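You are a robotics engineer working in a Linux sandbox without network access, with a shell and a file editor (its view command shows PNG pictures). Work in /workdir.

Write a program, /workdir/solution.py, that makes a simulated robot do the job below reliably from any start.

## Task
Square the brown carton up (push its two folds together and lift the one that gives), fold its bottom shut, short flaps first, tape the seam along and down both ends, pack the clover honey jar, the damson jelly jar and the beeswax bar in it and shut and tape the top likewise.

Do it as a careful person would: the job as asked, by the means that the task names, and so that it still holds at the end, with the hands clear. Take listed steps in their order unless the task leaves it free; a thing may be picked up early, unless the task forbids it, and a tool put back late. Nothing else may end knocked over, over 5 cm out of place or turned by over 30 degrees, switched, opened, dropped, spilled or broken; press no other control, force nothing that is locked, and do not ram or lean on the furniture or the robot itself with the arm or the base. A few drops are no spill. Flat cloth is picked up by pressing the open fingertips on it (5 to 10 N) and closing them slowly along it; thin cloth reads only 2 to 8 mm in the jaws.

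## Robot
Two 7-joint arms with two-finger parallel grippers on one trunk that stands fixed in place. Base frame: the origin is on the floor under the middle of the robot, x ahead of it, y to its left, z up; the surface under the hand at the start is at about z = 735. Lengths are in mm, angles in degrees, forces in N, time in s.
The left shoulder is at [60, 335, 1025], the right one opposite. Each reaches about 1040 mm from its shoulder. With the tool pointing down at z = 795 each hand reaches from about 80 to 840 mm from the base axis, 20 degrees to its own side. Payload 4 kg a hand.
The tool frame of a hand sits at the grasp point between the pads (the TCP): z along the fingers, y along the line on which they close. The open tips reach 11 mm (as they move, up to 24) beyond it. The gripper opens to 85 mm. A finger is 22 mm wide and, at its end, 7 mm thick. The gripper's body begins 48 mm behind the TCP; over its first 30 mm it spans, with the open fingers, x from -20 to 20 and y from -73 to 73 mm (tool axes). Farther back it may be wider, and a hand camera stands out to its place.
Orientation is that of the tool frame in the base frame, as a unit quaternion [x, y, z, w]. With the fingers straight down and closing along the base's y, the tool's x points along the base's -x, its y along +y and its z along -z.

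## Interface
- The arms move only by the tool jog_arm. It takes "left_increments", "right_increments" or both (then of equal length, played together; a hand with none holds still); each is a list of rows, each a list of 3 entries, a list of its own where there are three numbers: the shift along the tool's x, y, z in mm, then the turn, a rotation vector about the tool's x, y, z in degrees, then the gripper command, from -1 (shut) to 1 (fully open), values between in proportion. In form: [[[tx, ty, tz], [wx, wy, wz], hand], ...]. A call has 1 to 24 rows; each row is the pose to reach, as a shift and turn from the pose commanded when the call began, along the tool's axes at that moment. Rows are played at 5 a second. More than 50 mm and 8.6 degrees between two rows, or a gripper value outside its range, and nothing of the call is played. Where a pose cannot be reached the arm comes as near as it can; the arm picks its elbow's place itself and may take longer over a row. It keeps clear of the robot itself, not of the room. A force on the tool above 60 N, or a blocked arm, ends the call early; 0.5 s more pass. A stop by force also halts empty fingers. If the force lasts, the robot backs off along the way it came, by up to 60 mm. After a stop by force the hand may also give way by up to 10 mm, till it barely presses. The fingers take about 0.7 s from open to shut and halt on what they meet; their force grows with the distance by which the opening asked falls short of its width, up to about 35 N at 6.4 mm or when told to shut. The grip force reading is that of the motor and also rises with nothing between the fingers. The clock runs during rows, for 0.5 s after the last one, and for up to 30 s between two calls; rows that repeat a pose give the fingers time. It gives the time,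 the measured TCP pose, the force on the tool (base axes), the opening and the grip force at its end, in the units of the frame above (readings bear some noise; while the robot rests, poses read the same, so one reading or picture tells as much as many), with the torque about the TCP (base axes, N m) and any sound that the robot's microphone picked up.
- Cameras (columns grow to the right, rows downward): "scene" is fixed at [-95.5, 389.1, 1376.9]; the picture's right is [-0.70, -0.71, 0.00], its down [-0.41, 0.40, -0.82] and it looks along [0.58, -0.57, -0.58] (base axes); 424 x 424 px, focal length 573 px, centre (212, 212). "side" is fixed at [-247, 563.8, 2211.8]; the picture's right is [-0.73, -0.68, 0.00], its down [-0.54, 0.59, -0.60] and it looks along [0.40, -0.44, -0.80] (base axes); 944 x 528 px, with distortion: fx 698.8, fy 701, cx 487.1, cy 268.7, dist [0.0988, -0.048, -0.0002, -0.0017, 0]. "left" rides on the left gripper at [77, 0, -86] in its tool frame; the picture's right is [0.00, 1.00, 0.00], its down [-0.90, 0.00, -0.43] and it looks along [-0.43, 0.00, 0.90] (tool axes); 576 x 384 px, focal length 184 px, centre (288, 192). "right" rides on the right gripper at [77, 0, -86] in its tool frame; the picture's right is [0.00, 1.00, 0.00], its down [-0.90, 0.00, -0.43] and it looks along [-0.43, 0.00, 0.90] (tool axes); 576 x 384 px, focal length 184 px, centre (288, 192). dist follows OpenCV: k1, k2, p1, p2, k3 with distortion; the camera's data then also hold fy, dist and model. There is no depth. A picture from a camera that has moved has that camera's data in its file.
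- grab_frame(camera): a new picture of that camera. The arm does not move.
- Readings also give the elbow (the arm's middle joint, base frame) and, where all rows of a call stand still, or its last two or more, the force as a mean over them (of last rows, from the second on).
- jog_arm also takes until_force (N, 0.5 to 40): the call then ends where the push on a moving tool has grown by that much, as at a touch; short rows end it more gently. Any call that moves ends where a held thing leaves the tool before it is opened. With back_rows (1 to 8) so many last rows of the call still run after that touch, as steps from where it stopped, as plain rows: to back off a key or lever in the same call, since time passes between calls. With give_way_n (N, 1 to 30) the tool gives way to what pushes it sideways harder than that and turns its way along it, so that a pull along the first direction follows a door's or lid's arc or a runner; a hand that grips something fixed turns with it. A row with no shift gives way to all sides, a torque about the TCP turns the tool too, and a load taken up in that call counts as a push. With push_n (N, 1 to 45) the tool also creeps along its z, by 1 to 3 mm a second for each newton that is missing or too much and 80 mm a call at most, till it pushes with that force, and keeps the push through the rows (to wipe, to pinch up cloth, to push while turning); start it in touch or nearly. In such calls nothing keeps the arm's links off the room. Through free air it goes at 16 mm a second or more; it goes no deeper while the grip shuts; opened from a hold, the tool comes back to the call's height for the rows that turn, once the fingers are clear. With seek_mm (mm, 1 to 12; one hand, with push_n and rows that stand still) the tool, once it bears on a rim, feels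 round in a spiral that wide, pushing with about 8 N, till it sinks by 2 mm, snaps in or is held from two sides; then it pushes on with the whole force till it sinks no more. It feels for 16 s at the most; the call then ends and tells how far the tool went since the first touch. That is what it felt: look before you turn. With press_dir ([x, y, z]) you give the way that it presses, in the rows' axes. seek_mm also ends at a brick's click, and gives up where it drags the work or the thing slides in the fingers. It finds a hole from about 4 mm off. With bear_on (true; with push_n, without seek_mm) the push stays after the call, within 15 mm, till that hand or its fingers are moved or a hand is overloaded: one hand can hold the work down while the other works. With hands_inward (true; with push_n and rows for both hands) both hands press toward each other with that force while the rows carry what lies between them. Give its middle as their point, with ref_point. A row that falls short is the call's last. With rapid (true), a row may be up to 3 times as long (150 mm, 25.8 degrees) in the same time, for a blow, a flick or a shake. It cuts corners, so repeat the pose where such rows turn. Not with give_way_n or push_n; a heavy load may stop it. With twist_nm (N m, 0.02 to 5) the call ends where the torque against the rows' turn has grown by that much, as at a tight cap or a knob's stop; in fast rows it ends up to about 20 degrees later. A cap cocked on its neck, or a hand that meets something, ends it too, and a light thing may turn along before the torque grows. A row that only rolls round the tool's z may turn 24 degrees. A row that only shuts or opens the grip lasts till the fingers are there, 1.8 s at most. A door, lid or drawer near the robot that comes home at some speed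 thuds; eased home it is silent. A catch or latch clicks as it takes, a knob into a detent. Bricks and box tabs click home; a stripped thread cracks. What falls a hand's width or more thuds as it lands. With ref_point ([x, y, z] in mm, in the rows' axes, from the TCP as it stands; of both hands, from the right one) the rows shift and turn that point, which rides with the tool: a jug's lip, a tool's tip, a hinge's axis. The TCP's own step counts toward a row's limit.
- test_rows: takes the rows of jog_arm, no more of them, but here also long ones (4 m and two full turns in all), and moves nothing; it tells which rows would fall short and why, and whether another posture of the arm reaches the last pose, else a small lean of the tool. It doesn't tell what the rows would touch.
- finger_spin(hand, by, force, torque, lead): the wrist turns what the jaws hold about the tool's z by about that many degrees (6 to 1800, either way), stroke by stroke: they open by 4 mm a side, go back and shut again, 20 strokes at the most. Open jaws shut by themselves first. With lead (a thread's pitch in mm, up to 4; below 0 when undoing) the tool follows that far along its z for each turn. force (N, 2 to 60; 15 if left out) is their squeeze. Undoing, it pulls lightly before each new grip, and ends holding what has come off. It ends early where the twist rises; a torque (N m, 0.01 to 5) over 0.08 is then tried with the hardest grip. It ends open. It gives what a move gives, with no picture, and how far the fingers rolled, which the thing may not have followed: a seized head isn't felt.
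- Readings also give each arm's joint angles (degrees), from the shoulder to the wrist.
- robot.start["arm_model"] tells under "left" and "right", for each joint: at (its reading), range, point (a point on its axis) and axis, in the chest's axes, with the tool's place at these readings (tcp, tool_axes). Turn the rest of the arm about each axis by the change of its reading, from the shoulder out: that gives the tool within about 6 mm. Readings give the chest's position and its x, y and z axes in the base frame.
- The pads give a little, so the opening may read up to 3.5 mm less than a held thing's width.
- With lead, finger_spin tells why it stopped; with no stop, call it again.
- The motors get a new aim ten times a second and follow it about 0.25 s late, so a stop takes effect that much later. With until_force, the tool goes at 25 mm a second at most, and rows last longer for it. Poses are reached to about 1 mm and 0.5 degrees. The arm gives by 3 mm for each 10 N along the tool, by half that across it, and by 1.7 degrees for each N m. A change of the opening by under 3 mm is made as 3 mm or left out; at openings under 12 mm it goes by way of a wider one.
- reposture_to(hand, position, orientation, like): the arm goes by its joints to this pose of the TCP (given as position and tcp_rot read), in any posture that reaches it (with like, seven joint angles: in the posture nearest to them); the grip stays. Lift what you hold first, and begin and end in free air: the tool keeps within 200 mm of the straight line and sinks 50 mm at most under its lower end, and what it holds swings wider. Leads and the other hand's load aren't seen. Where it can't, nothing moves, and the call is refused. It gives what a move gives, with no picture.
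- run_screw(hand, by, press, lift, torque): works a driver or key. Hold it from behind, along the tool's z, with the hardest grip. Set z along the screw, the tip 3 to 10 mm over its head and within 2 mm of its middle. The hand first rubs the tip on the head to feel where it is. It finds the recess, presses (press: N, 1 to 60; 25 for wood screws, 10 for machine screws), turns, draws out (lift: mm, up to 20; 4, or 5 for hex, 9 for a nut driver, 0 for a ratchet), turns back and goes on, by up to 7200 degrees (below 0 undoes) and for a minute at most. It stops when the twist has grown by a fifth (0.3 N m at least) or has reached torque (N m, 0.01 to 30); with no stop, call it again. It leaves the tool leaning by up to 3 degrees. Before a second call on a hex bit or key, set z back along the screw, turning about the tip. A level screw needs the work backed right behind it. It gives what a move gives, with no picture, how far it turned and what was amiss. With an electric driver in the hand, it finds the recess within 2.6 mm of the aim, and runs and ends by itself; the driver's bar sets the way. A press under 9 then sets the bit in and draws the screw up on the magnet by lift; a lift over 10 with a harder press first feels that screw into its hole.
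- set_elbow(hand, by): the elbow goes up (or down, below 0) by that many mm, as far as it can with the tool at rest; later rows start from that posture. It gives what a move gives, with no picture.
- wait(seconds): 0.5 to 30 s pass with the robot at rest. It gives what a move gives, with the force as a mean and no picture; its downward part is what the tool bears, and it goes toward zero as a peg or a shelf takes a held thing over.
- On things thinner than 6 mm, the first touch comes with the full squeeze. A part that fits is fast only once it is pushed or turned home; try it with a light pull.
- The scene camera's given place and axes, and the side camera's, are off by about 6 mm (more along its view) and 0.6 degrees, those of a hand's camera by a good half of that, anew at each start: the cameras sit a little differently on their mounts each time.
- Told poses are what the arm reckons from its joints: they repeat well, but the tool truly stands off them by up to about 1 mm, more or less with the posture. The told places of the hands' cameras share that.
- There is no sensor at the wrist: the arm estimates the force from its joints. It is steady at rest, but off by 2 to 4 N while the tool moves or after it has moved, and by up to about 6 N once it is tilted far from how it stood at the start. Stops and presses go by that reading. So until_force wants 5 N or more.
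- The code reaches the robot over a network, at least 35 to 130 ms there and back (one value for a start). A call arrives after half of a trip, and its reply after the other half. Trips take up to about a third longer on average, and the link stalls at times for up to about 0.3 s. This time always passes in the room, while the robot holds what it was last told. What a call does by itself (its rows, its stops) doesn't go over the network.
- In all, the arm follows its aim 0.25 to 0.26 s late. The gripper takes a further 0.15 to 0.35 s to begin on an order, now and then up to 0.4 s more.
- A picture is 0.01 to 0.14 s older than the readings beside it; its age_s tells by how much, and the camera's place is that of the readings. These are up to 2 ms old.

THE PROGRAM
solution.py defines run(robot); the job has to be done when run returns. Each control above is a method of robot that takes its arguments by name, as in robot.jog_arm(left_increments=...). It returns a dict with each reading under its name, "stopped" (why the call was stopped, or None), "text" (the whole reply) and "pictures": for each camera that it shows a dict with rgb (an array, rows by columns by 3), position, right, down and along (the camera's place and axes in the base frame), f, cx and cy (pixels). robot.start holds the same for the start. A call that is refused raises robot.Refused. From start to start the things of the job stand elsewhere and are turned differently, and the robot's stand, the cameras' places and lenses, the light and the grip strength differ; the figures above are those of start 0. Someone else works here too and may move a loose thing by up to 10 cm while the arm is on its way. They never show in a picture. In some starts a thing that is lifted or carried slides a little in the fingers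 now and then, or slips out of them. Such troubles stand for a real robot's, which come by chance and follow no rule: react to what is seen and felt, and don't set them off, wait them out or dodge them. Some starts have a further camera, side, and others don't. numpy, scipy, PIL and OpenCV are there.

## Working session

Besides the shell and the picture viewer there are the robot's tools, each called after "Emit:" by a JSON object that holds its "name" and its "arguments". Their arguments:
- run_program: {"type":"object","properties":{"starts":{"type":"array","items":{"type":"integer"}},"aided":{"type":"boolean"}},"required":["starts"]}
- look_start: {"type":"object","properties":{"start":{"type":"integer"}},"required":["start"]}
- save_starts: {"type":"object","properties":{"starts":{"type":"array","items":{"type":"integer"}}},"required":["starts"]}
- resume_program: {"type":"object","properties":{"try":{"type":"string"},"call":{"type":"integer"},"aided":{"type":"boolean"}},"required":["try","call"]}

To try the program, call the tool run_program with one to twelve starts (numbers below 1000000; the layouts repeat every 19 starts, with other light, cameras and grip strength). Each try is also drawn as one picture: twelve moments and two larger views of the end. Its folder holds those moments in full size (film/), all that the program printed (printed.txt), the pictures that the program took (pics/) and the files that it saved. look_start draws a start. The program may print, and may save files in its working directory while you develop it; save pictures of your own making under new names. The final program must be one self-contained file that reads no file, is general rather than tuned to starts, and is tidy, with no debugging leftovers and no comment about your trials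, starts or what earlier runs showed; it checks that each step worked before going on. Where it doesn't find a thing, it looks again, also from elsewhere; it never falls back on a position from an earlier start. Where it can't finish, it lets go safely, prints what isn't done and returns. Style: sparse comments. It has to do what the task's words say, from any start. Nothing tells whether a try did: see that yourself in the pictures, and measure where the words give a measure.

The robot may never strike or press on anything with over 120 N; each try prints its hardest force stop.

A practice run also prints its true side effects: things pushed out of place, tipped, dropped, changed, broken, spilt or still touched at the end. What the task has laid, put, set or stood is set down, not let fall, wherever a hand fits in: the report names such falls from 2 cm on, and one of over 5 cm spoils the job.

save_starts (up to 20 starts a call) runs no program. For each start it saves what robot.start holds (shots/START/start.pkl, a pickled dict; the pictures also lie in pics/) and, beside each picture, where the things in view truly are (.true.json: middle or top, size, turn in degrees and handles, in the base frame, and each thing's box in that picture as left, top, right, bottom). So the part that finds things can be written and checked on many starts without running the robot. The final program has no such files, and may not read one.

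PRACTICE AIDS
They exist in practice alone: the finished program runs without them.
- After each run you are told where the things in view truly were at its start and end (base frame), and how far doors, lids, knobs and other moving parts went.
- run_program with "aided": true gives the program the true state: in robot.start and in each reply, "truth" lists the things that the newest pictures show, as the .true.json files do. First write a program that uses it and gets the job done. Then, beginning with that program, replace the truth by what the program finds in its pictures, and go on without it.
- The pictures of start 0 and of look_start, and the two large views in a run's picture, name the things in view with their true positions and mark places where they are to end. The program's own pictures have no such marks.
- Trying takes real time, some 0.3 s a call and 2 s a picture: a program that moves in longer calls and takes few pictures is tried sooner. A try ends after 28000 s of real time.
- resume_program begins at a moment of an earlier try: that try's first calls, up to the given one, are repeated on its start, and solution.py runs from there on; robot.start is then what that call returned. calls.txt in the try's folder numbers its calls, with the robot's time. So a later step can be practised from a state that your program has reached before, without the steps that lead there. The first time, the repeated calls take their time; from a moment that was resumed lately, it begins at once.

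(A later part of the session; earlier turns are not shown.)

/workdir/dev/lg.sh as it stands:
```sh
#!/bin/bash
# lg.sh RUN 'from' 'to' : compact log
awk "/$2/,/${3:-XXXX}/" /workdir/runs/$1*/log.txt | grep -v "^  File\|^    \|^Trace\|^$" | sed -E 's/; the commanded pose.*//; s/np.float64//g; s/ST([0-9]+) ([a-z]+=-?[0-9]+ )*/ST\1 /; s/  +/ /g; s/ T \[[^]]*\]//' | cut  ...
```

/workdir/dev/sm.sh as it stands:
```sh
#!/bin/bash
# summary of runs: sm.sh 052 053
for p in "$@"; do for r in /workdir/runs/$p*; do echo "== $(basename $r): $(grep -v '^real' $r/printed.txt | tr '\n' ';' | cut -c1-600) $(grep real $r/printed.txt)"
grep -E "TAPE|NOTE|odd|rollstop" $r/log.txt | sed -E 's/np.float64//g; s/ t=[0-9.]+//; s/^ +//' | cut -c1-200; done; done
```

Emit:
{"name": "run_program", "arguments": {"starts": [3,16,17,18,26,21,20,24], "aided": true}}

```text
start 3: the program ran to its end; ended at 1009 s after 472 calls; force stops 0; side effects: none; picture: runs/057_start3/film.png
truly, at the start (base frame, mm): brown carton middle [399.0, -126.0, 737.0], turned -100.0 degrees; clover honey jar middle [320.0, 67.0, 768.0], turned -147.0 degrees; brown carton inside top [355.0, -117.0, 813.0], turned -100.0 degrees; damson jelly jar middle [464.0, 112.0, 768.0], turned -32.0 degrees; beeswax bar middle [608.0, 82.0, 747.0], turned 107.0 degrees; brown carton back top flap middle [459.0, -289.0, 746.0], turned to 0.0 degrees (shut 90.0, open 0.0); brown carton right top flap middle [449.0, -323.0, 739.0], turned to -0.0 degrees (shut 90.0, open 0.0); brown carton back wall middle [372.0, -273.0, 746.0], turned to 178.0 degrees (shut 90.0, open 0.0); brown carton right wall middle [366.0, -308.0, 739.0], turned to 2.0 degrees (shut 90.0, open 0.0); carton leaflet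 middle [723.0, -201.0, 868.0], turned -85.0 degrees; brown carton front top flap middle [486.0, -142.0, 737.0], turned to 0.0 degrees (shut 90.0, open 0.0); brown carton left top flap middle [489.0, -106.0, 743.0], turned to 0.0 degrees (shut 90.0, open 0.0); brown carton back bottom flap middle [285.0, -257.0, 746.0], turned to 0.0 degrees (shut 90.0, open 0.0); brown carton left wall middle [405.0, -91.0, 743.0], turned to 2.0 degrees (shut 90.0, open 0.0); brown carton right bottom flap middle [282.0, -292.0, 739.0], turned to -0.0 degrees (shut 90.0, open 0.0); brown carton left bottom flap middle [322.0, -76.0, 743.0], turned to 0.0 degrees (shut 90.0, open 0.0)
truly, at the end (base frame, mm): brown carton middle [506.0, -178.0, 787.0], turned -67.0 degrees; clover honey jar middle [408.0, -143.0, 775.0], turned -140.0 degrees; brown carton inside top [435.0, -207.0, 743.0], turned -67.0 degrees; damson jelly jar middle [465.0, -279.0, 775.0], turned -24.0 degrees; beeswax bar middle [436.0, -211.0, 754.0], turned 112.0 degrees; brown carton right top flap middle [463.0, -279.0, 834.0], turned to 90.0 degrees (shut 90.0, open 0.0); brown carton right wall middle [479.0, -314.0, 787.0], turned to 87.6 degrees (shut 90.0, open 0.0); red tape gun middle [549.0, -518.0, 764.0], turned 3.0 degrees; brown carton back top flap middle [402.0, -228.0, 838.0], turned to 90.3 degrees (shut 90.0, open 0.0); brown carton front top flap middle [471.0, -193.0, 838.0], turned to 90.3 degrees (shut 90.0, open 0.0); brown carton left top flap middle [409.0, -142.0, 834.0], turned to 90.0 degrees (shut 90.0, open 0.0); brown carton left wall middle [393.0, -107.0, 787.0], turned to 87.6 degrees (shut 90.0, open 0.0); brown carton back wall middle [366.0, -243.0, 787.0], turned to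 92.4 degrees (shut 90.0, open 0.0); brown carton right bottom flap middle [463.0, -279.0, 740.0], turned to 89.7 degrees (shut 90.0, open 0.0); brown carton back bottom flap middle [402.0, -228.0, 737.0], turned to 90.0 degrees (shut 90.0, open 0.0); brown carton left bottom flap middle [409.0, -142.0, 740.0], turned to 89.7 degrees (shut 90.0, open 0.0)
truly, parts that move: brown carton back top flap turns from 90 (shut) to 0 (open) degrees: 0 at the start, -0.1 to 90.3 on the way, 90.3 at the end; brown carton right top flap turns from 90 (shut) to 0 (open) degrees: -0 at the start, -0 to 110.1 on the way, 90 at the end; brown carton back wall turns from 90 (shut) to 0 (open) degrees: 178 at the start, 46.3 to 178 on the way, 92.4 at the end; brown carton right wall turns from 90 (shut) to 0 (open) degrees: 2 at the start, 2 to 133.7 on the way, 87.6 at the end; brown carton front top flap turns from 90 (shut) to 0 (open) degrees: 0 at the start, 0 to 90.9 on the way, 90.3 at the end; brown carton left top flap turns from 90 (shut) to 0 (open) degrees: 0 at the start, 0 to 110.2 on the way, 90 at the end; brown carton back bottom flap turns from 90 (shut) to 0 (open) degrees: 0 at the start, 0 to 90.4 on the way, 90 at the end; brown carton left wall turns from 90 (shut) to 0 (open) degrees: 2 at the start, 2 to 133.7 on the way, 87.6 at the end
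Done.
real 1539

start 16: the program ran to its end; ended at 1203 s after 591 calls; force stops 0; side effects: none; picture: runs/057_start16/film.png
truly, at the start (base frame, mm): clover honey jar middle [325.0, 24.0, 768.0], turned 59.0 degrees; brown carton inside top [441.0, -212.0, 813.0], turned -126.0 degrees; damson jelly jar middle [532.0, 102.0, 768.0], turned 0.0 degrees; beeswax bar middle [440.0, -16.0, 747.0], turned -23.0 degrees; brown carton back wall middle [390.0, -360.0, 746.0], turned to 178.0 degrees (shut 90.0, open 0.0); brown carton back top flap middle [462.0, -412.0, 746.0], turned to 0.0 degrees (shut 90.0, open 0.0); brown carton back bottom flap middle [318.0, -308.0, 746.0], turned to 0.0 degrees (shut 90.0, open 0.0); brown carton left wall middle [498.0, -210.0, 743.0], turned to 2.0 degrees (shut 90.0, open 0.0); brown carton front top flap middle [550.0, -290.0, 737.0], turned to 0.0 degrees (shut 90.0, open 0.0); brown carton left top flap middle [567.0, -259.0, 743.0], turned to 0.0 degrees (shut 90.0, open 0.0); brown carton front bottom flap middle [406.0, -186.0, 737.0], turned to 0.0 degrees (shut 90.0, open 0.0); brown carton left bottom flap middle [429.0, -160.0, 743.0], turned to 0.0 degrees (shut 90.0, open 0.0); red tape gun middle [464.0, -550.0, 764.0], turned 22.0 degrees; carton leaflet middle [779.0, -277.0, 868.0], turned -91.0 degrees
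truly, at the end (base frame, mm): brown carton middle [516.0, -177.0, 787.0], turned -67.0 degrees; clover honey jar middle [417.0, -141.0, 775.0], turned 69.0 degrees; brown carton inside top [445.0, -207.0, 743.0], turned -67.0 degrees; damson jelly jar middle [476.0, -278.0, 775.0], turned 8.0 degrees; beeswax bar middle [443.0, -206.0, 756.0], turned -64.0 degrees; brown carton right top flap middle [474.0, -279.0, 834.0], turned to 90.0 degrees (shut 90.0, open 0.0); red tape gun middle [465.0, -549.0, 764.0], turned 22.0 degrees; brown carton right wall middle [490.0, -313.0, 787.0], turned to 87.5 degrees (shut 90.0, open 0.0); brown carton back top flap middle [412.0, -228.0, 838.0], turned to 90.2 degrees (shut 90.0, open 0.0); brown carton front top flap middle [481.0, -192.0, 838.0], turned to 90.3 degrees (shut 90.0, open 0.0); brown carton left top flap middle [419.0, -142.0, 834.0], turned to 90.0 degrees (shut 90.0, open 0.0); brown carton back wall middle [377.0, -243.0, 787.0], turned to 92.5 degrees (shut 90.0, open 0.0); brown carton left wall middle [402.0, -107.0, 787.0], turned to 87.5 degrees (shut 90.0, open 0.0); brown carton back bottom flap middle [412.0, -228.0, 737.0], turned to 90.0 degrees (shut 90.0, open 0.0); brown carton left bottom flap middle [419.0, -142.0, 740.0], turned to 89.7 degrees (shut 90.0, open 0.0); brown carton front bottom flap middle [481.0, -192.0, 737.0], turned to 90.0 degrees (shut 90.0, open 0.0)
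truly, parts that move: brown carton back wall turns from 90 (shut) to 0 (open) degrees: 178 at the start, 47.9 to 178 on the way, 92.5 at the end; brown carton back top flap turns from 90 (shut) to 0 (open) degrees: 0 at the start, -0.1 to 90.3 on the way, 90.2 at the end; brown carton back bottom flap turns from 90 (shut) to 0 (open) degrees: 0 at the start, 0 to 90.3 on the way, 90 at the end; brown carton left wall turns from 90 (shut) to 0 (open) degrees: 2 at the start, 2 to 132.1 on the way, 87.5 at the end; brown carton front top flap turns from 90 (shut) to 0 (open) degrees: 0 at the start, 0 to 90.9 on the way, 90.3 at the end; brown carton left top flap turns from 90 (shut) to 0 (open) degrees: 0 at the start, 0 to 110.2 on the way, 90 at the end; brown carton front bottom flap turns from 90 (shut) to 0 (open) degrees: 0 at the start, 0 to 90.3 on the way, 90 at the end; brown carton left bottom flap turns from 90 (shut) to 0 (open) degrees: 0 at the start, -0.4 to 149.5 on the way, 89.7 at the end
Trouble at "pack the beeswax bar": stopped in row 9 (left hand): the held thing left the tool; the commanded pose is now the measured one
Trouble at "tape the top": the tape is not on all the way
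Done.
real 1940

start 17: the program ran to its end; ended at 915 s after 432 calls; force stops 0; side effects: none; picture: runs/057_start17/film.png
truly, at the start (base frame, mm): brown carton middle [612.0, -71.0, 737.0], turned -95.0 degrees; clover honey jar middle [412.0, 215.0, 768.0], turned -101.0 degrees; brown carton inside top [568.0, -67.0, 813.0], turned -95.0 degrees; damson jelly jar middle [498.0, 113.0, 768.0], turned 60.0 degrees; beeswax bar middle [643.0, 248.0, 747.0], turned 86.0 degrees; brown carton back bottom flap middle [510.0, -212.0, 746.0], turned to 0.0 degrees (shut 90.0, open 0.0); brown carton front bottom flap middle [524.0, -63.0, 737.0], turned to 0.0 degrees (shut 90.0, open 0.0); brown carton left bottom flap middle [531.0, -28.0, 743.0], turned to 0.0 degrees (shut 90.0, open 0.0); brown carton right bottom flap middle [511.0, -247.0, 739.0], turned to -0.0 degrees (shut 90.0, open 0.0); brown carton back wall middle [599.0, -220.0, 746.0], turned to 178.0 degrees (shut 90.0, open 0.0); brown carton left wall middle [615.0, -36.0, 743.0], turned to 2.0 degrees (shut 90.0, open 0.0); brown carton right wall middle [596.0, -255.0, 739.0], turned to 2.0 degrees (shut 90.0, open 0.0); brown carton back top flap middle [687.0, -228.0, 746.0], turned to 0.0 degrees (shut 90.0, open 0.0); brown carton left top flap middle [700.0, -43.0, 743.0], turned to 0.0 degrees (shut 90.0, open 0.0); brown carton front top flap middle [700.0, -79.0, 737.0], turned to 0.0 degrees (shut 90.0, open 0.0); brown carton right top flap middle [680.0, -263.0, 739.0], turned to -0.0 degrees (shut 90.0, open 0.0)
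truly, at the end (base frame, mm): brown carton middle [526.0, -174.0, 787.0], turned -65.0 degrees; clover honey jar middle [425.0, -139.0, 775.0], turned -92.0 degrees; brown carton inside top [457.0, -206.0, 743.0], turned -65.0 degrees; damson jelly jar middle [488.0, -276.0, 775.0], turned 70.0 degrees; beeswax bar middle [456.0, -207.0, 754.0], turned 115.0 degrees; brown carton right top flap middle [487.0, -275.0, 834.0], turned to 90.0 degrees (shut 90.0, open 0.0); red tape gun middle [540.0, -431.0, 764.0], turned 13.0 degrees; brown carton right wall middle [503.0, -309.0, 787.0], turned to 89.0 degrees (shut 90.0, open 0.0); brown carton back top flap middle [422.0, -225.0, 838.0], turned to 90.3 degrees (shut 90.0, open 0.0); brown carton left top flap middle [427.0, -140.0, 834.0], turned to 90.0 degrees (shut 90.0, open 0.0); brown carton front top flap middle [492.0, -190.0, 838.0], turned to 90.3 degrees (shut 90.0, open 0.0); brown carton left wall middle [411.0, -106.0, 787.0], turned to 89.0 degrees (shut 90.0, open 0.0); brown carton back wall middle [388.0, -240.0, 787.0], turned to 91.0 degrees (shut 90.0, open 0.0); brown carton back bottom flap middle [422.0, -225.0, 737.0], turned to 90.0 degrees (shut 90.0, open 0.0); brown carton left bottom flap middle [427.0, -140.0, 740.0], turned to 89.7 degrees (shut 90.0, open 0.0); brown carton front bottom flap middle [492.0, -190.0, 737.0], turned to 90.0 degrees (shut 90.0, open 0.0)
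truly, parts that move: brown carton back bottom flap turns from 90 (shut) to 0 (open) degrees: 0 at the start, 0 to 90.3 on the way, 90 at the end; brown carton front bottom flap turns from 90 (shut) to 0 (open) degrees: 0 at the start, 0 to 90.3 on the way, 90 at the end; brown carton left bottom flap turns from 90 (shut) to 0 (open) degrees: 0 at the start, 0 to 148.3 on the way, 89.7 at the end; brown carton right bottom flap turns from 90 (shut) to 0 (open) degrees: -0 at the start, -0 to 148.9 on the way, 89.7 at the end; brown carton back wall turns from 90 (shut) to 0 (open) degrees: 178 at the start, 45.1 to 178 on the way, 91 at the end; brown carton left wall turns from 90 (shut) to 0 (open) degrees: 2 at the start, 2 to 134.9 on the way, 89 at the end; brown carton right wall turns from 90 (shut) to 0 (open) degrees: 2 at the start, 2 to 134.9 on the way, 89 at the end; brown carton back top flap turns from 90 (shut) to 0 (open) degrees: 0 at the start, -0.2 to 90.3 on the way, 90.3 at the end
Done.
real 1412

start 18: the program ran to its end; ended at 993 s after 481 calls; force stops 0; side effects: none; picture: runs/057_start18/film.png
truly, at the start (base frame, mm): brown carton middle [412.0, -56.0, 737.0], turned -63.0 degrees; clover honey jar middle [483.0, 136.0, 768.0], turned 15.0 degrees; brown carton inside top [372.0, -76.0, 813.0], turned -63.0 degrees; damson jelly jar middle [612.0, 239.0, 768.0], turned -117.0 degrees; beeswax bar middle [598.0, 31.0, 747.0], turned 172.0 degrees; brown carton back wall middle [479.0, -190.0, 746.0], turned to 178.0 degrees (shut 90.0, open 0.0); brown carton back bottom flap middle [400.0, -230.0, 746.0], turned to 0.0 degrees (shut 90.0, open 0.0); brown carton right wall middle [495.0, -221.0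, 739.0], turned to 2.0 degrees (shut 90.0, open 0.0); brown carton back top flap middle [558.0, -150.0, 746.0], turned to 0.0 degrees (shut 90.0, open 0.0); brown carton left wall middle [396.0, -24.0, 743.0], turned to 2.0 degrees (shut 90.0, open 0.0); brown carton right bottom flap middle [419.0, -259.0, 739.0], turned to -0.0 degrees (shut 90.0, open 0.0); brown carton front bottom flap middle [332.0, -96.0, 737.0], turned to 0.0 degrees (shut 90.0, open 0.0); brown carton left bottom flap middle [320.0, -63.0, 743.0], turned to 0.0 degrees (shut 90.0, open 0.0); brown carton left top flap middle [472.0, 14.0, 743.0], turned to 0.0 degrees (shut 90.0, open 0.0); brown carton right top flap middle [571.0, -183.0, 739.0], turned to -0.0 degrees (shut 90.0, open 0.0); brown carton front top flap middle [491.0, -16.0, 737.0], turned to 0.0 degrees (shut 90.0, open 0.0)
truly, at the end (base frame, mm): brown carton middle [516.0, -173.0, 787.0], turned -66.0 degrees; clover honey jar middle [417.0, -139.0, 775.0], turned 20.0 degrees; brown carton inside top [446.0, -204.0, 743.0], turned -66.0 degrees; damson jelly jar middle [477.0, -277.0, 775.0], turned -110.0 degrees; beeswax bar middle [446.0, -208.0, 754.0], turned 114.0 degrees; brown carton right top flap middle [476.0, -275.0, 834.0], turned to 90.0 degrees (shut 90.0, open 0.0); red tape gun middle [493.0, -424.0, 764.0], turned 27.0 degrees; brown carton right wall middle [492.0, -309.0, 787.0], turned to 87.5 degrees (shut 90.0, open 0.0); brown carton back top flap middle [413.0, -225.0, 838.0], turned to 90.3 degrees (shut 90.0, open 0.0); brown carton left top flap middle [419.0, -139.0, 834.0], turned to 90.0 degrees (shut 90.0, open 0.0); brown carton front top flap middle [481.0, -188.0, 838.0], turned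 to 90.3 degrees (shut 90.0, open 0.0); brown carton left wall middle [402.0, -104.0, 787.0], turned to 87.5 degrees (shut 90.0, open 0.0); brown carton back wall middle [378.0, -240.0, 787.0], turned to 92.5 degrees (shut 90.0, open 0.0); brown carton right bottom flap middle [476.0, -275.0, 740.0], turned to 89.7 degrees (shut 90.0, open 0.0); brown carton back bottom flap middle [413.0, -225.0, 737.0], turned to 90.0 degrees (shut 90.0, open 0.0); brown carton left bottom flap middle [419.0, -139.0, 740.0], turned to 89.7 degrees (shut 90.0, open 0.0)
truly, parts that move: brown carton back wall turns from 90 (shut) to 0 (open) degrees: 178 at the start, 47 to 178 on the way, 92.5 at the end; brown carton back bottom flap turns from 90 (shut) to 0 (open) degrees: 0 at the start, 0 to 90.3 on the way, 90 at the end; brown carton right wall turns from 90 (shut) to 0 (open) degrees: 2 at the start, 2 to 133 on the way, 87.5 at the end; brown carton back top flap turns from 90 (shut) to 0 (open) degrees: 0 at the start, 0 to 90.3 on the way, 90.3 at the end; brown carton left wall turns from 90 (shut) to 0 (open) degrees: 2 at the start, 2 to 133 on the way, 87.5 at the end; brown carton right bottom flap turns from 90 (shut) to 0 (open) degrees: -0 at the start, -0 to 148.8 on the way, 89.7 at the end; brown carton front bottom flap turns from 90 (shut) to 0 (open) degrees: 0 at the start, 0 to 90.3 on the way, 90 at the end; brown carton left bottom flap turns from 90 (shut) to 0 (open) degrees: 0 at the start, 0 to 149.7 on the way, 89.7 at the end
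Trouble at "tape the top": stopped in row 5 (right hand): the held thing left the tool; the commanded pose is now the measured one
Done.
real 1543

start 26: the program ran to its end; ended at 1251 s after 624 calls; force stops 0; side effects: none; picture: runs/057_start26/film.png
truly, at the start (base frame, mm): brown carton middle [412.0, -151.0, 737.0], turned -90.0 degrees; clover honey jar middle [482.0, 173.0, 768.0], turned -95.0 degrees; brown carton inside top [367.0, -151.0, 813.0], turned -90.0 degrees; damson jelly jar middle [558.0, 68.0, 768.0], turned 1.0 degrees; beeswax bar middle [346.0, 61.0, 747.0], turned 84.0 degrees; brown carton back top flap middle [500.0, -302.0, 746.0], turned to 0.0 degrees (shut 90.0, open 0.0); brown carton back wall middle [411.0, -301.0, 746.0], turned to 178.0 degrees (shut 90.0, open 0.0); brown carton right top flap middle [495.0, -337.0, 739.0], turned to -0.0 degrees (shut 90.0, open 0.0); brown carton front top flap middle [501.0, -152.0, 737.0], turned to 0.0 degrees (shut 90.0, open 0.0); brown carton right wall middle [411.0, -336.0, 739.0], turned to 2.0 degrees (shut 90.0, open 0.0); brown carton left top flap middle [497.0, -117.0, 743.0], turned to 0.0 degrees (shut 90.0, open 0.0); brown carton left wall middle [412.0, -116.0, 743.0], turned to 2.0 degrees (shut 90.0, open 0.0); brown carton back bottom flap middle [322.0, -300.0, 746.0], turned to 0.0 degrees (shut 90.0, open 0.0); brown carton right bottom flap middle [326.0, -336.0, 739.0], turned to -0.0 degrees (shut 90.0, open 0.0); brown carton front bottom flap middle [323.0, -150.0, 737.0], turned to 0.0 degrees (shut 90.0, open 0.0); carton leaflet middle [759.0, -200.0, 868.0], turned -90.0 degrees
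truly, at the end (base frame, mm): brown carton middle [516.0, -173.0, 787.0], turned -65.0 degrees; clover honey jar middle [414.0, -139.0, 775.0], turned -85.0 degrees; brown carton inside top [446.0, -205.0, 743.0], turned -65.0 degrees; damson jelly jar middle [478.0, -272.0, 775.0], turned 14.0 degrees; beeswax bar middle [446.0, -205.0, 754.0], turned 115.0 degrees; brown carton right top flap middle [477.0, -272.0, 834.0], turned to 90.0 degrees (shut 90.0, open 0.0); red tape gun middle [445.0, -514.0, 764.0], turned 5.0 degrees; brown carton right wall middle [493.0, -307.0, 787.0], turned to 89.3 degrees (shut 90.0, open 0.0); brown carton back top flap middle [412.0, -222.0, 838.0], turned to 90.2 degrees (shut 90.0, open 0.0); brown carton left top flap middle [416.0, -138.0, 834.0], turned to 90.0 degrees (shut 90.0, open 0.0); brown carton front top flap middle [481.0, -189.0, 838.0], turned to 90.3 degrees (shut 90.0, open 0.0); brown carton left wall middle [400.0, -104.0, 787.0], turned to 89.3 degrees (shut 90.0, open 0.0); brown carton back wall middle [377.0, -238.0, 787.0], turned to 90.7 degrees (shut 90.0, open 0.0); brown carton back bottom flap middle [412.0, -222.0, 737.0], turned to 90.0 degrees (shut 90.0, open 0.0); brown carton left bottom flap middle [416.0, -138.0, 740.0], turned to 89.7 degrees (shut 90.0, open 0.0); brown carton front bottom flap middle [481.0, -189.0, 737.0], turned to 90.0 degrees (shut 90.0, open 0.0)
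truly, parts that move: brown carton back top flap turns from 90 (shut) to 0 (open) degrees: 0 at the start, -0.1 to 90.3 on the way, 90.2 at the end; brown carton back wall turns from 90 (shut) to 0 (open) degrees: 178 at the start, 47.2 to 178 on the way, 90.7 at the end; brown carton right top flap turns from 90 (shut) to 0 (open) degrees: -0 at the start, -0 to 110.4 on the way, 90 at the end; brown carton front top flap turns from 90 (shut) to 0 (open) degrees: 0 at the start, -0.1 to 91.4 on the way, 90.3 at the end; brown carton right wall turns from 90 (shut) to 0 (open) degrees: 2 at the start, 2 to 132.8 on the way, 89.3 at the end; brown carton left top flap turns from 90 (shut) to 0 (open) degrees: 0 at the start, 0 to 110.4 on the way, 90 at the end; brown carton left wall turns from 90 (shut) to 0 (open) degrees: 2 at the start, 2 to 132.8 on the way, 89.3 at the end; brown carton back bottom flap turns from 90 (shut) to 0 (open) degrees: 0 at the start, 0 to 90.4 on the way, 90 at the end
Trouble at "tape the bottom": stopped in row 5 (right hand): the held thing left the tool; the commanded pose is now the measured one
Done.
real 1763

start 21: the program ran to its end; ended at 1003 s after 472 calls; force stops 0; side effects: none; picture: runs/057_start21/film.png
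truly, at the start (base frame, mm): brown carton middle [393.0, -129.0, 737.0], turned -93.0 degrees; clover honey jar middle [236.0, -46.0, 768.0], turned 11.0 degrees; brown carton inside top [348.0, -126.0, 813.0], turned -93.0 degrees; damson jelly jar middle [311.0, 73.0, 768.0], turned 42.0 degrees; beeswax bar middle [600.0, 133.0, 747.0], turned 35.0 degrees; brown carton back top flap middle [473.0, -284.0, 746.0], turned to 0.0 degrees (shut 90.0, open 0.0); brown carton right top flap middle [467.0, -318.0, 739.0], turned to -0.0 degrees (shut 90.0, open 0.0); brown carton back wall middle [384.0, -279.0, 746.0], turned to 178.0 degrees (shut 90.0, open 0.0); carton leaflet middle [692.0, -204.0, 868.0], turned -105.0 degrees; brown carton back bottom flap middle [296.0, -274.0, 746.0], turned to 0.0 degrees (shut 90.0, open 0.0); brown carton front top flap middle [481.0, -134.0, 737.0], turned to 0.0 degrees (shut 90.0, open 0.0); brown carton left top flap middle [479.0, -99.0, 743.0], turned to 0.0 degrees (shut 90.0, open 0.0); brown carton left wall middle [395.0, -94.0, 743.0], turned to 2.0 degrees (shut 90.0, open 0.0); brown carton front bottom flap middle [304.0, -124.0, 737.0], turned to 0.0 degrees (shut 90.0, open 0.0); red tape gun middle [493.0, -567.0, 764.0], turned 4.0 degrees; brown carton left bottom flap middle [310.0, -89.0, 743.0], turned to 0.0 degrees (shut 90.0, open 0.0)
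truly, at the end (base frame, mm): brown carton middle [481.0, -173.0, 787.0], turned -66.0 degrees; clover honey jar middle [382.0, -139.0, 775.0], turned 20.0 degrees; brown carton inside top [411.0, -204.0, 743.0], turned -66.0 degrees; damson jelly jar middle [442.0, -277.0, 775.0], turned 66.0 degrees; beeswax bar middle [411.0, -207.0, 754.0], turned 114.0 degrees; brown carton right top flap middle [440.0, -275.0, 834.0], turned to 90.0 degrees (shut 90.0, open 0.0); red tape gun middle [494.0, -568.0, 764.0], turned 5.0 degrees; brown carton right wall middle [457.0, -310.0, 787.0], turned to 87.5 degrees (shut 90.0, open 0.0); brown carton back top flap middle [378.0, -225.0, 838.0], turned to 90.3 degrees (shut 90.0, open 0.0); brown carton front top flap middle [446.0, -189.0, 838.0], turned to 90.3 degrees (shut 90.0, open 0.0); brown carton left top flap middle [384.0, -139.0, 834.0], turned to 90.0 degrees (shut 90.0, open 0.0); brown carton left wall middle [367.0, -105.0, 787.0], turned to 87.5 degrees (shut 90.0, open 0.0); brown carton back wall middle [343.0, -241.0, 787.0], turned to 92.5 degrees (shut 90.0, open 0.0); brown carton back bottom flap middle [378.0, -225.0, 737.0], turned to 90.0 degrees (shut 90.0, open 0.0); carton leaflet middle [692.0, -204.0, 868.0], turned -105.0 degrees; brown carton left bottom flap middle [384.0, -139.0, 740.0], turned to 89.7 degrees (shut 90.0, open 0.0)
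truly, parts that move: brown carton back top flap turns from 90 (shut) to 0 (open) degrees: 0 at the start, 0 to 90.3 on the way, 90.3 at the end; brown carton right top flap turns from 90 (shut) to 0 (open) degrees: -0 at the start, -0 to 111 on the way, 90 at the end; brown carton back wall turns from 90 (shut) to 0 (open) degrees: 178 at the start, 47.3 to 178 on the way, 92.5 at the end; brown carton back bottom flap turns from 90 (shut) to 0 (open) degrees: 0 at the start, 0 to 90.4 on the way, 90 at the end; brown carton front top flap turns from 90 (shut) to 0 (open) degrees: 0 at the start, 0 to 90.9 on the way, 90.3 at the end; brown carton left top flap turns from 90 (shut) to 0 (open) degrees: 0 at the start, 0 to 110.4 on the way, 90 at the end; brown carton left wall turns from 90 (shut) to 0 (open) degrees: 2 at the start, 2 to 132.7 on the way, 87.5 at the end; brown carton front bottom flap turns from 90 (shut) to 0 (open) degrees: 0 at the start, 0 to 90.3 on the way, 90 at the end
Done.
real 1562

start 20: the program ran to its end; ended at 672 s after 354 calls; force stops 0; side effects: porch honey was dropped, not set down; clover honey jar was let fall 20 cm into its place; picture: runs/057_start20/film.png
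truly, at the start (base frame, mm): brown carton middle [350.0, 59.0, 737.0], turned -59.0 degrees; clover honey jar middle [514.0, 164.0, 768.0], turned -23.0 degrees; brown carton inside top [311.0, 36.0, 813.0], turned -59.0 degrees; damson jelly jar middle [458.0, 269.0, 768.0], turned 63.0 degrees; beeswax bar middle [298.0, 303.0, 747.0], turned 15.0 degrees; brown carton back wall middle [427.0, -70.0, 746.0], turned to 178.0 degrees (shut 90.0, open 0.0); brown carton left wall middle [331.0, 89.0, 743.0], turned to 2.0 degrees (shut 90.0, open 0.0); brown carton front bottom flap middle [273.0, 13.0, 737.0], turned to 0.0 degrees (shut 90.0, open 0.0); brown carton back bottom flap middle [351.0, -116.0, 746.0], turned to 0.0 degrees (shut 90.0, open 0.0); brown carton left bottom flap middle [259.0, 45.0, 743.0], turned to 0.0 degrees (shut 90.0, open 0.0); brown carton front top flap middle [426.0, 104.0, 737.0], turned to 0.0 degrees (shut 90.0, open 0.0); brown carton back top flap middle [503.0, -24.0, 746.0], turned to 0.0 degrees (shut 90.0, open 0.0); brown carton left top flap middle [404.0, 133.0, 743.0], turned to 0.0 degrees (shut 90.0, open 0.0); carton leaflet middle [736.0, -140.0, 868.0], turned -97.0 degrees
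truly, at the end (base frame, mm): brown carton middle [513.0, -172.0, 787.0], turned -67.0 degrees; clover honey jar middle [423.0, 146.0, 762.0], turned -80.0 degrees; brown carton inside top [443.0, -203.0, 743.0], turned -67.0 degrees; damson jelly jar middle [458.0, 269.0, 768.0], turned 63.0 degrees; beeswax bar middle [298.0, 303.0, 747.0], turned 15.0 degrees; brown carton right top flap middle [489.0, -308.0, 872.0], turned to -0.0 degrees (shut 90.0, open 0.0); red tape gun middle [407.0, -431.0, 764.0], turned 19.0 degrees; brown carton left top flap middle [400.0, -103.0, 872.0], turned to 0.0 degrees (shut 90.0, open 0.0); brown carton back top flap middle [376.0, -239.0, 876.0], turned to 1.2 degrees (shut 90.0, open 0.0); brown carton right wall middle [489.0, -309.0, 787.0], turned to 87.5 degrees (shut 90.0, open 0.0); brown carton front top flap middle [513.0, -173.0, 876.0], turned to 0.7 degrees (shut 90.0, open 0.0); brown carton left wall middle [400.0, -103.0, 787.0], turned to 87.5 degrees (shut 90.0, open 0.0); brown carton back wall middle [375.0, -239.0, 787.0], turned to 92.5 degrees (shut 90.0, open 0.0); brown carton right bottom flap middle [472.0, -274.0, 741.0], turned to 89.9 degrees (shut 90.0, open 0.0); brown carton back bottom flap middle [410.0, -224.0, 737.0], turned to 90.3 degrees (shut 90.0, open 0.0); brown carton left bottom flap middle [416.0, -138.0, 741.0], turned to 89.9 degrees (shut 90.0, open 0.0)
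truly, parts that move: brown carton back wall turns from 90 (shut) to 0 (open) degrees: 178 at the start, 46 to 178 on the way, 92.5 at the end; brown carton left wall turns from 90 (shut) to 0 (open) degrees: 2 at the start, 2 to 134 on the way, 87.5 at the end; brown carton front bottom flap turns from 90 (shut) to 0 (open) degrees: 0 at the start, 0 to 90.3 on the way, 90.2 at the end; brown carton back bottom flap turns from 90 (shut) to 0 (open) degrees: 0 at the start, 0 to 90.3 on the way, 90.3 at the end; brown carton left bottom flap turns from 90 (shut) to 0 (open) degrees: 0 at the start, -0.2 to 148.5 on the way, 89.9 at the end; brown carton front top flap turns from 90 (shut) to 0 (open) degrees: 0 at the start, 0 to 1.7 on the way, 0.7 at the end; brown carton back top flap turns from 90 (shut) to 0 (open) degrees: 0 at the start, -0.4 to 1.3 on the way, 1.2 at the end; brown carton left top flap turns from 90 (shut) to 0 (open) degrees: 0 at the start, 0 to 0 on the way, 0 at the end
Trouble at "pack the clover honey jar": the clover honey jar was not found
Trouble at "pack the clover honey jar": the clover honey jar was not found
Trouble at "pack the clover honey jar": the clover honey jar was not found
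Not done: pack the clover honey jar, pack the damson jelly jar, pack the beeswax bar, fold the top, tape the top
real 933

start 24: the program ran to its end; ended at 937 s after 441 calls; force stops 0; side effects: none; picture: runs/057_start24/film.png
truly, at the start (base frame, mm): brown carton middle [497.0, -128.0, 737.0], turned -84.0 degrees; clover honey jar middle [582.0, 99.0, 768.0], turned -84.0 degrees; brown carton inside top [453.0, -133.0, 813.0], turned -84.0 degrees; damson jelly jar middle [664.0, 55.0, 768.0], turned 117.0 degrees; beeswax bar middle [481.0, 190.0, 747.0], turned 5.0 degrees; brown carton left bottom flap middle [409.0, -102.0, 743.0], turned to 0.0 degrees (shut 90.0, open 0.0); brown carton front bottom flap middle [409.0, -138.0, 737.0], turned to 0.0 degrees (shut 90.0, open 0.0); brown carton left wall middle [493.0, -93.0, 743.0], turned to 2.0 degrees (shut 90.0, open 0.0); brown carton back bottom flap middle [425.0, -287.0, 746.0], turned to 0.0 degrees (shut 90.0, open 0.0); brown carton back wall middle [514.0, -277.0, 746.0], turned to 178.0 degrees (shut 90.0, open 0.0); brown carton left top flap middle [578.0, -84.0, 743.0], turned to 0.0 degrees (shut 90.0, open 0.0); brown carton front top flap middle [586.0, -118.0, 737.0], turned to 0.0 degrees (shut 90.0, open 0.0); brown carton back top flap middle [602.0, -267.0, 746.0], turned to 0.0 degrees (shut 90.0, open 0.0)
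truly, at the end (base frame, mm): brown carton middle [523.0, -174.0, 787.0], turned -66.0 degrees; clover honey jar middle [423.0, -140.0, 775.0], turned 16.0 degrees; brown carton inside top [453.0, -206.0, 743.0], turned -66.0 degrees; damson jelly jar middle [484.0, -276.0, 775.0], turned 126.0 degrees; beeswax bar middle [452.0, -205.0, 754.0], turned -65.0 degrees; brown carton right top flap middle [483.0, -274.0, 834.0], turned to 90.0 degrees (shut 90.0, open 0.0); red tape gun middle [519.0, -521.0, 764.0], turned -3.0 degrees; brown carton right wall middle [499.0, -309.0, 787.0], turned to 89.0 degrees (shut 90.0, open 0.0); brown carton back top flap middle [419.0, -224.0, 838.0], turned to 90.3 degrees (shut 90.0, open 0.0); brown carton left top flap middle [423.0, -139.0, 834.0], turned to 90.0 degrees (shut 90.0, open 0.0); brown carton front top flap middle [488.0, -190.0, 838.0], turned to 90.3 degrees (shut 90.0, open 0.0); brown carton left wall middle [407.0, -105.0, 787.0], turned to 89.0 degrees (shut 90.0, open 0.0); brown carton back wall middle [384.0, -240.0, 787.0], turned to 91.0 degrees (shut 90.0, open 0.0); brown carton back bottom flap middle [419.0, -224.0, 737.0], turned to 90.0 degrees (shut 90.0, open 0.0); brown carton left bottom flap middle [423.0, -139.0, 740.0], turned to 89.7 degrees (shut 90.0, open 0.0); brown carton front bottom flap middle [488.0, -190.0, 737.0], turned to 90.0 degrees (shut 90.0, open 0.0)
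truly, parts that move: brown carton left bottom flap turns from 90 (shut) to 0 (open) degrees: 0 at the start, 0 to 149.8 on the way, 89.7 at the end; brown carton front bottom flap turns from 90 (shut) to 0 (open) degrees: 0 at the start, 0 to 90.4 on the way, 90 at the end; brown carton left wall turns from 90 (shut) to 0 (open) degrees: 2 at the start, 2 to 134.5 on the way, 89 at the end; brown carton back bottom flap turns from 90 (shut) to 0 (open) degrees: 0 at the start, 0 to 90.4 on the way, 90 at the end; brown carton back wall turns from 90 (shut) to 0 (open) degrees: 178 at the start, 45.5 to 178 on the way, 91 at the end; brown carton left top flap turns from 90 (shut) to 0 (open) degrees: 0 at the start, 0 to 110.1 on the way, 90 at the end; brown carton front top flap turns from 90 (shut) to 0 (open) degrees: 0 at the start, 0 to 91.3 on the way, 90.3 at the end; brown carton back top flap turns from 90 (shut) to 0 (open) degrees: 0 at the start, -0.2 to 90.3 on the way, 90.3 at the end
Done.
real 1449
```

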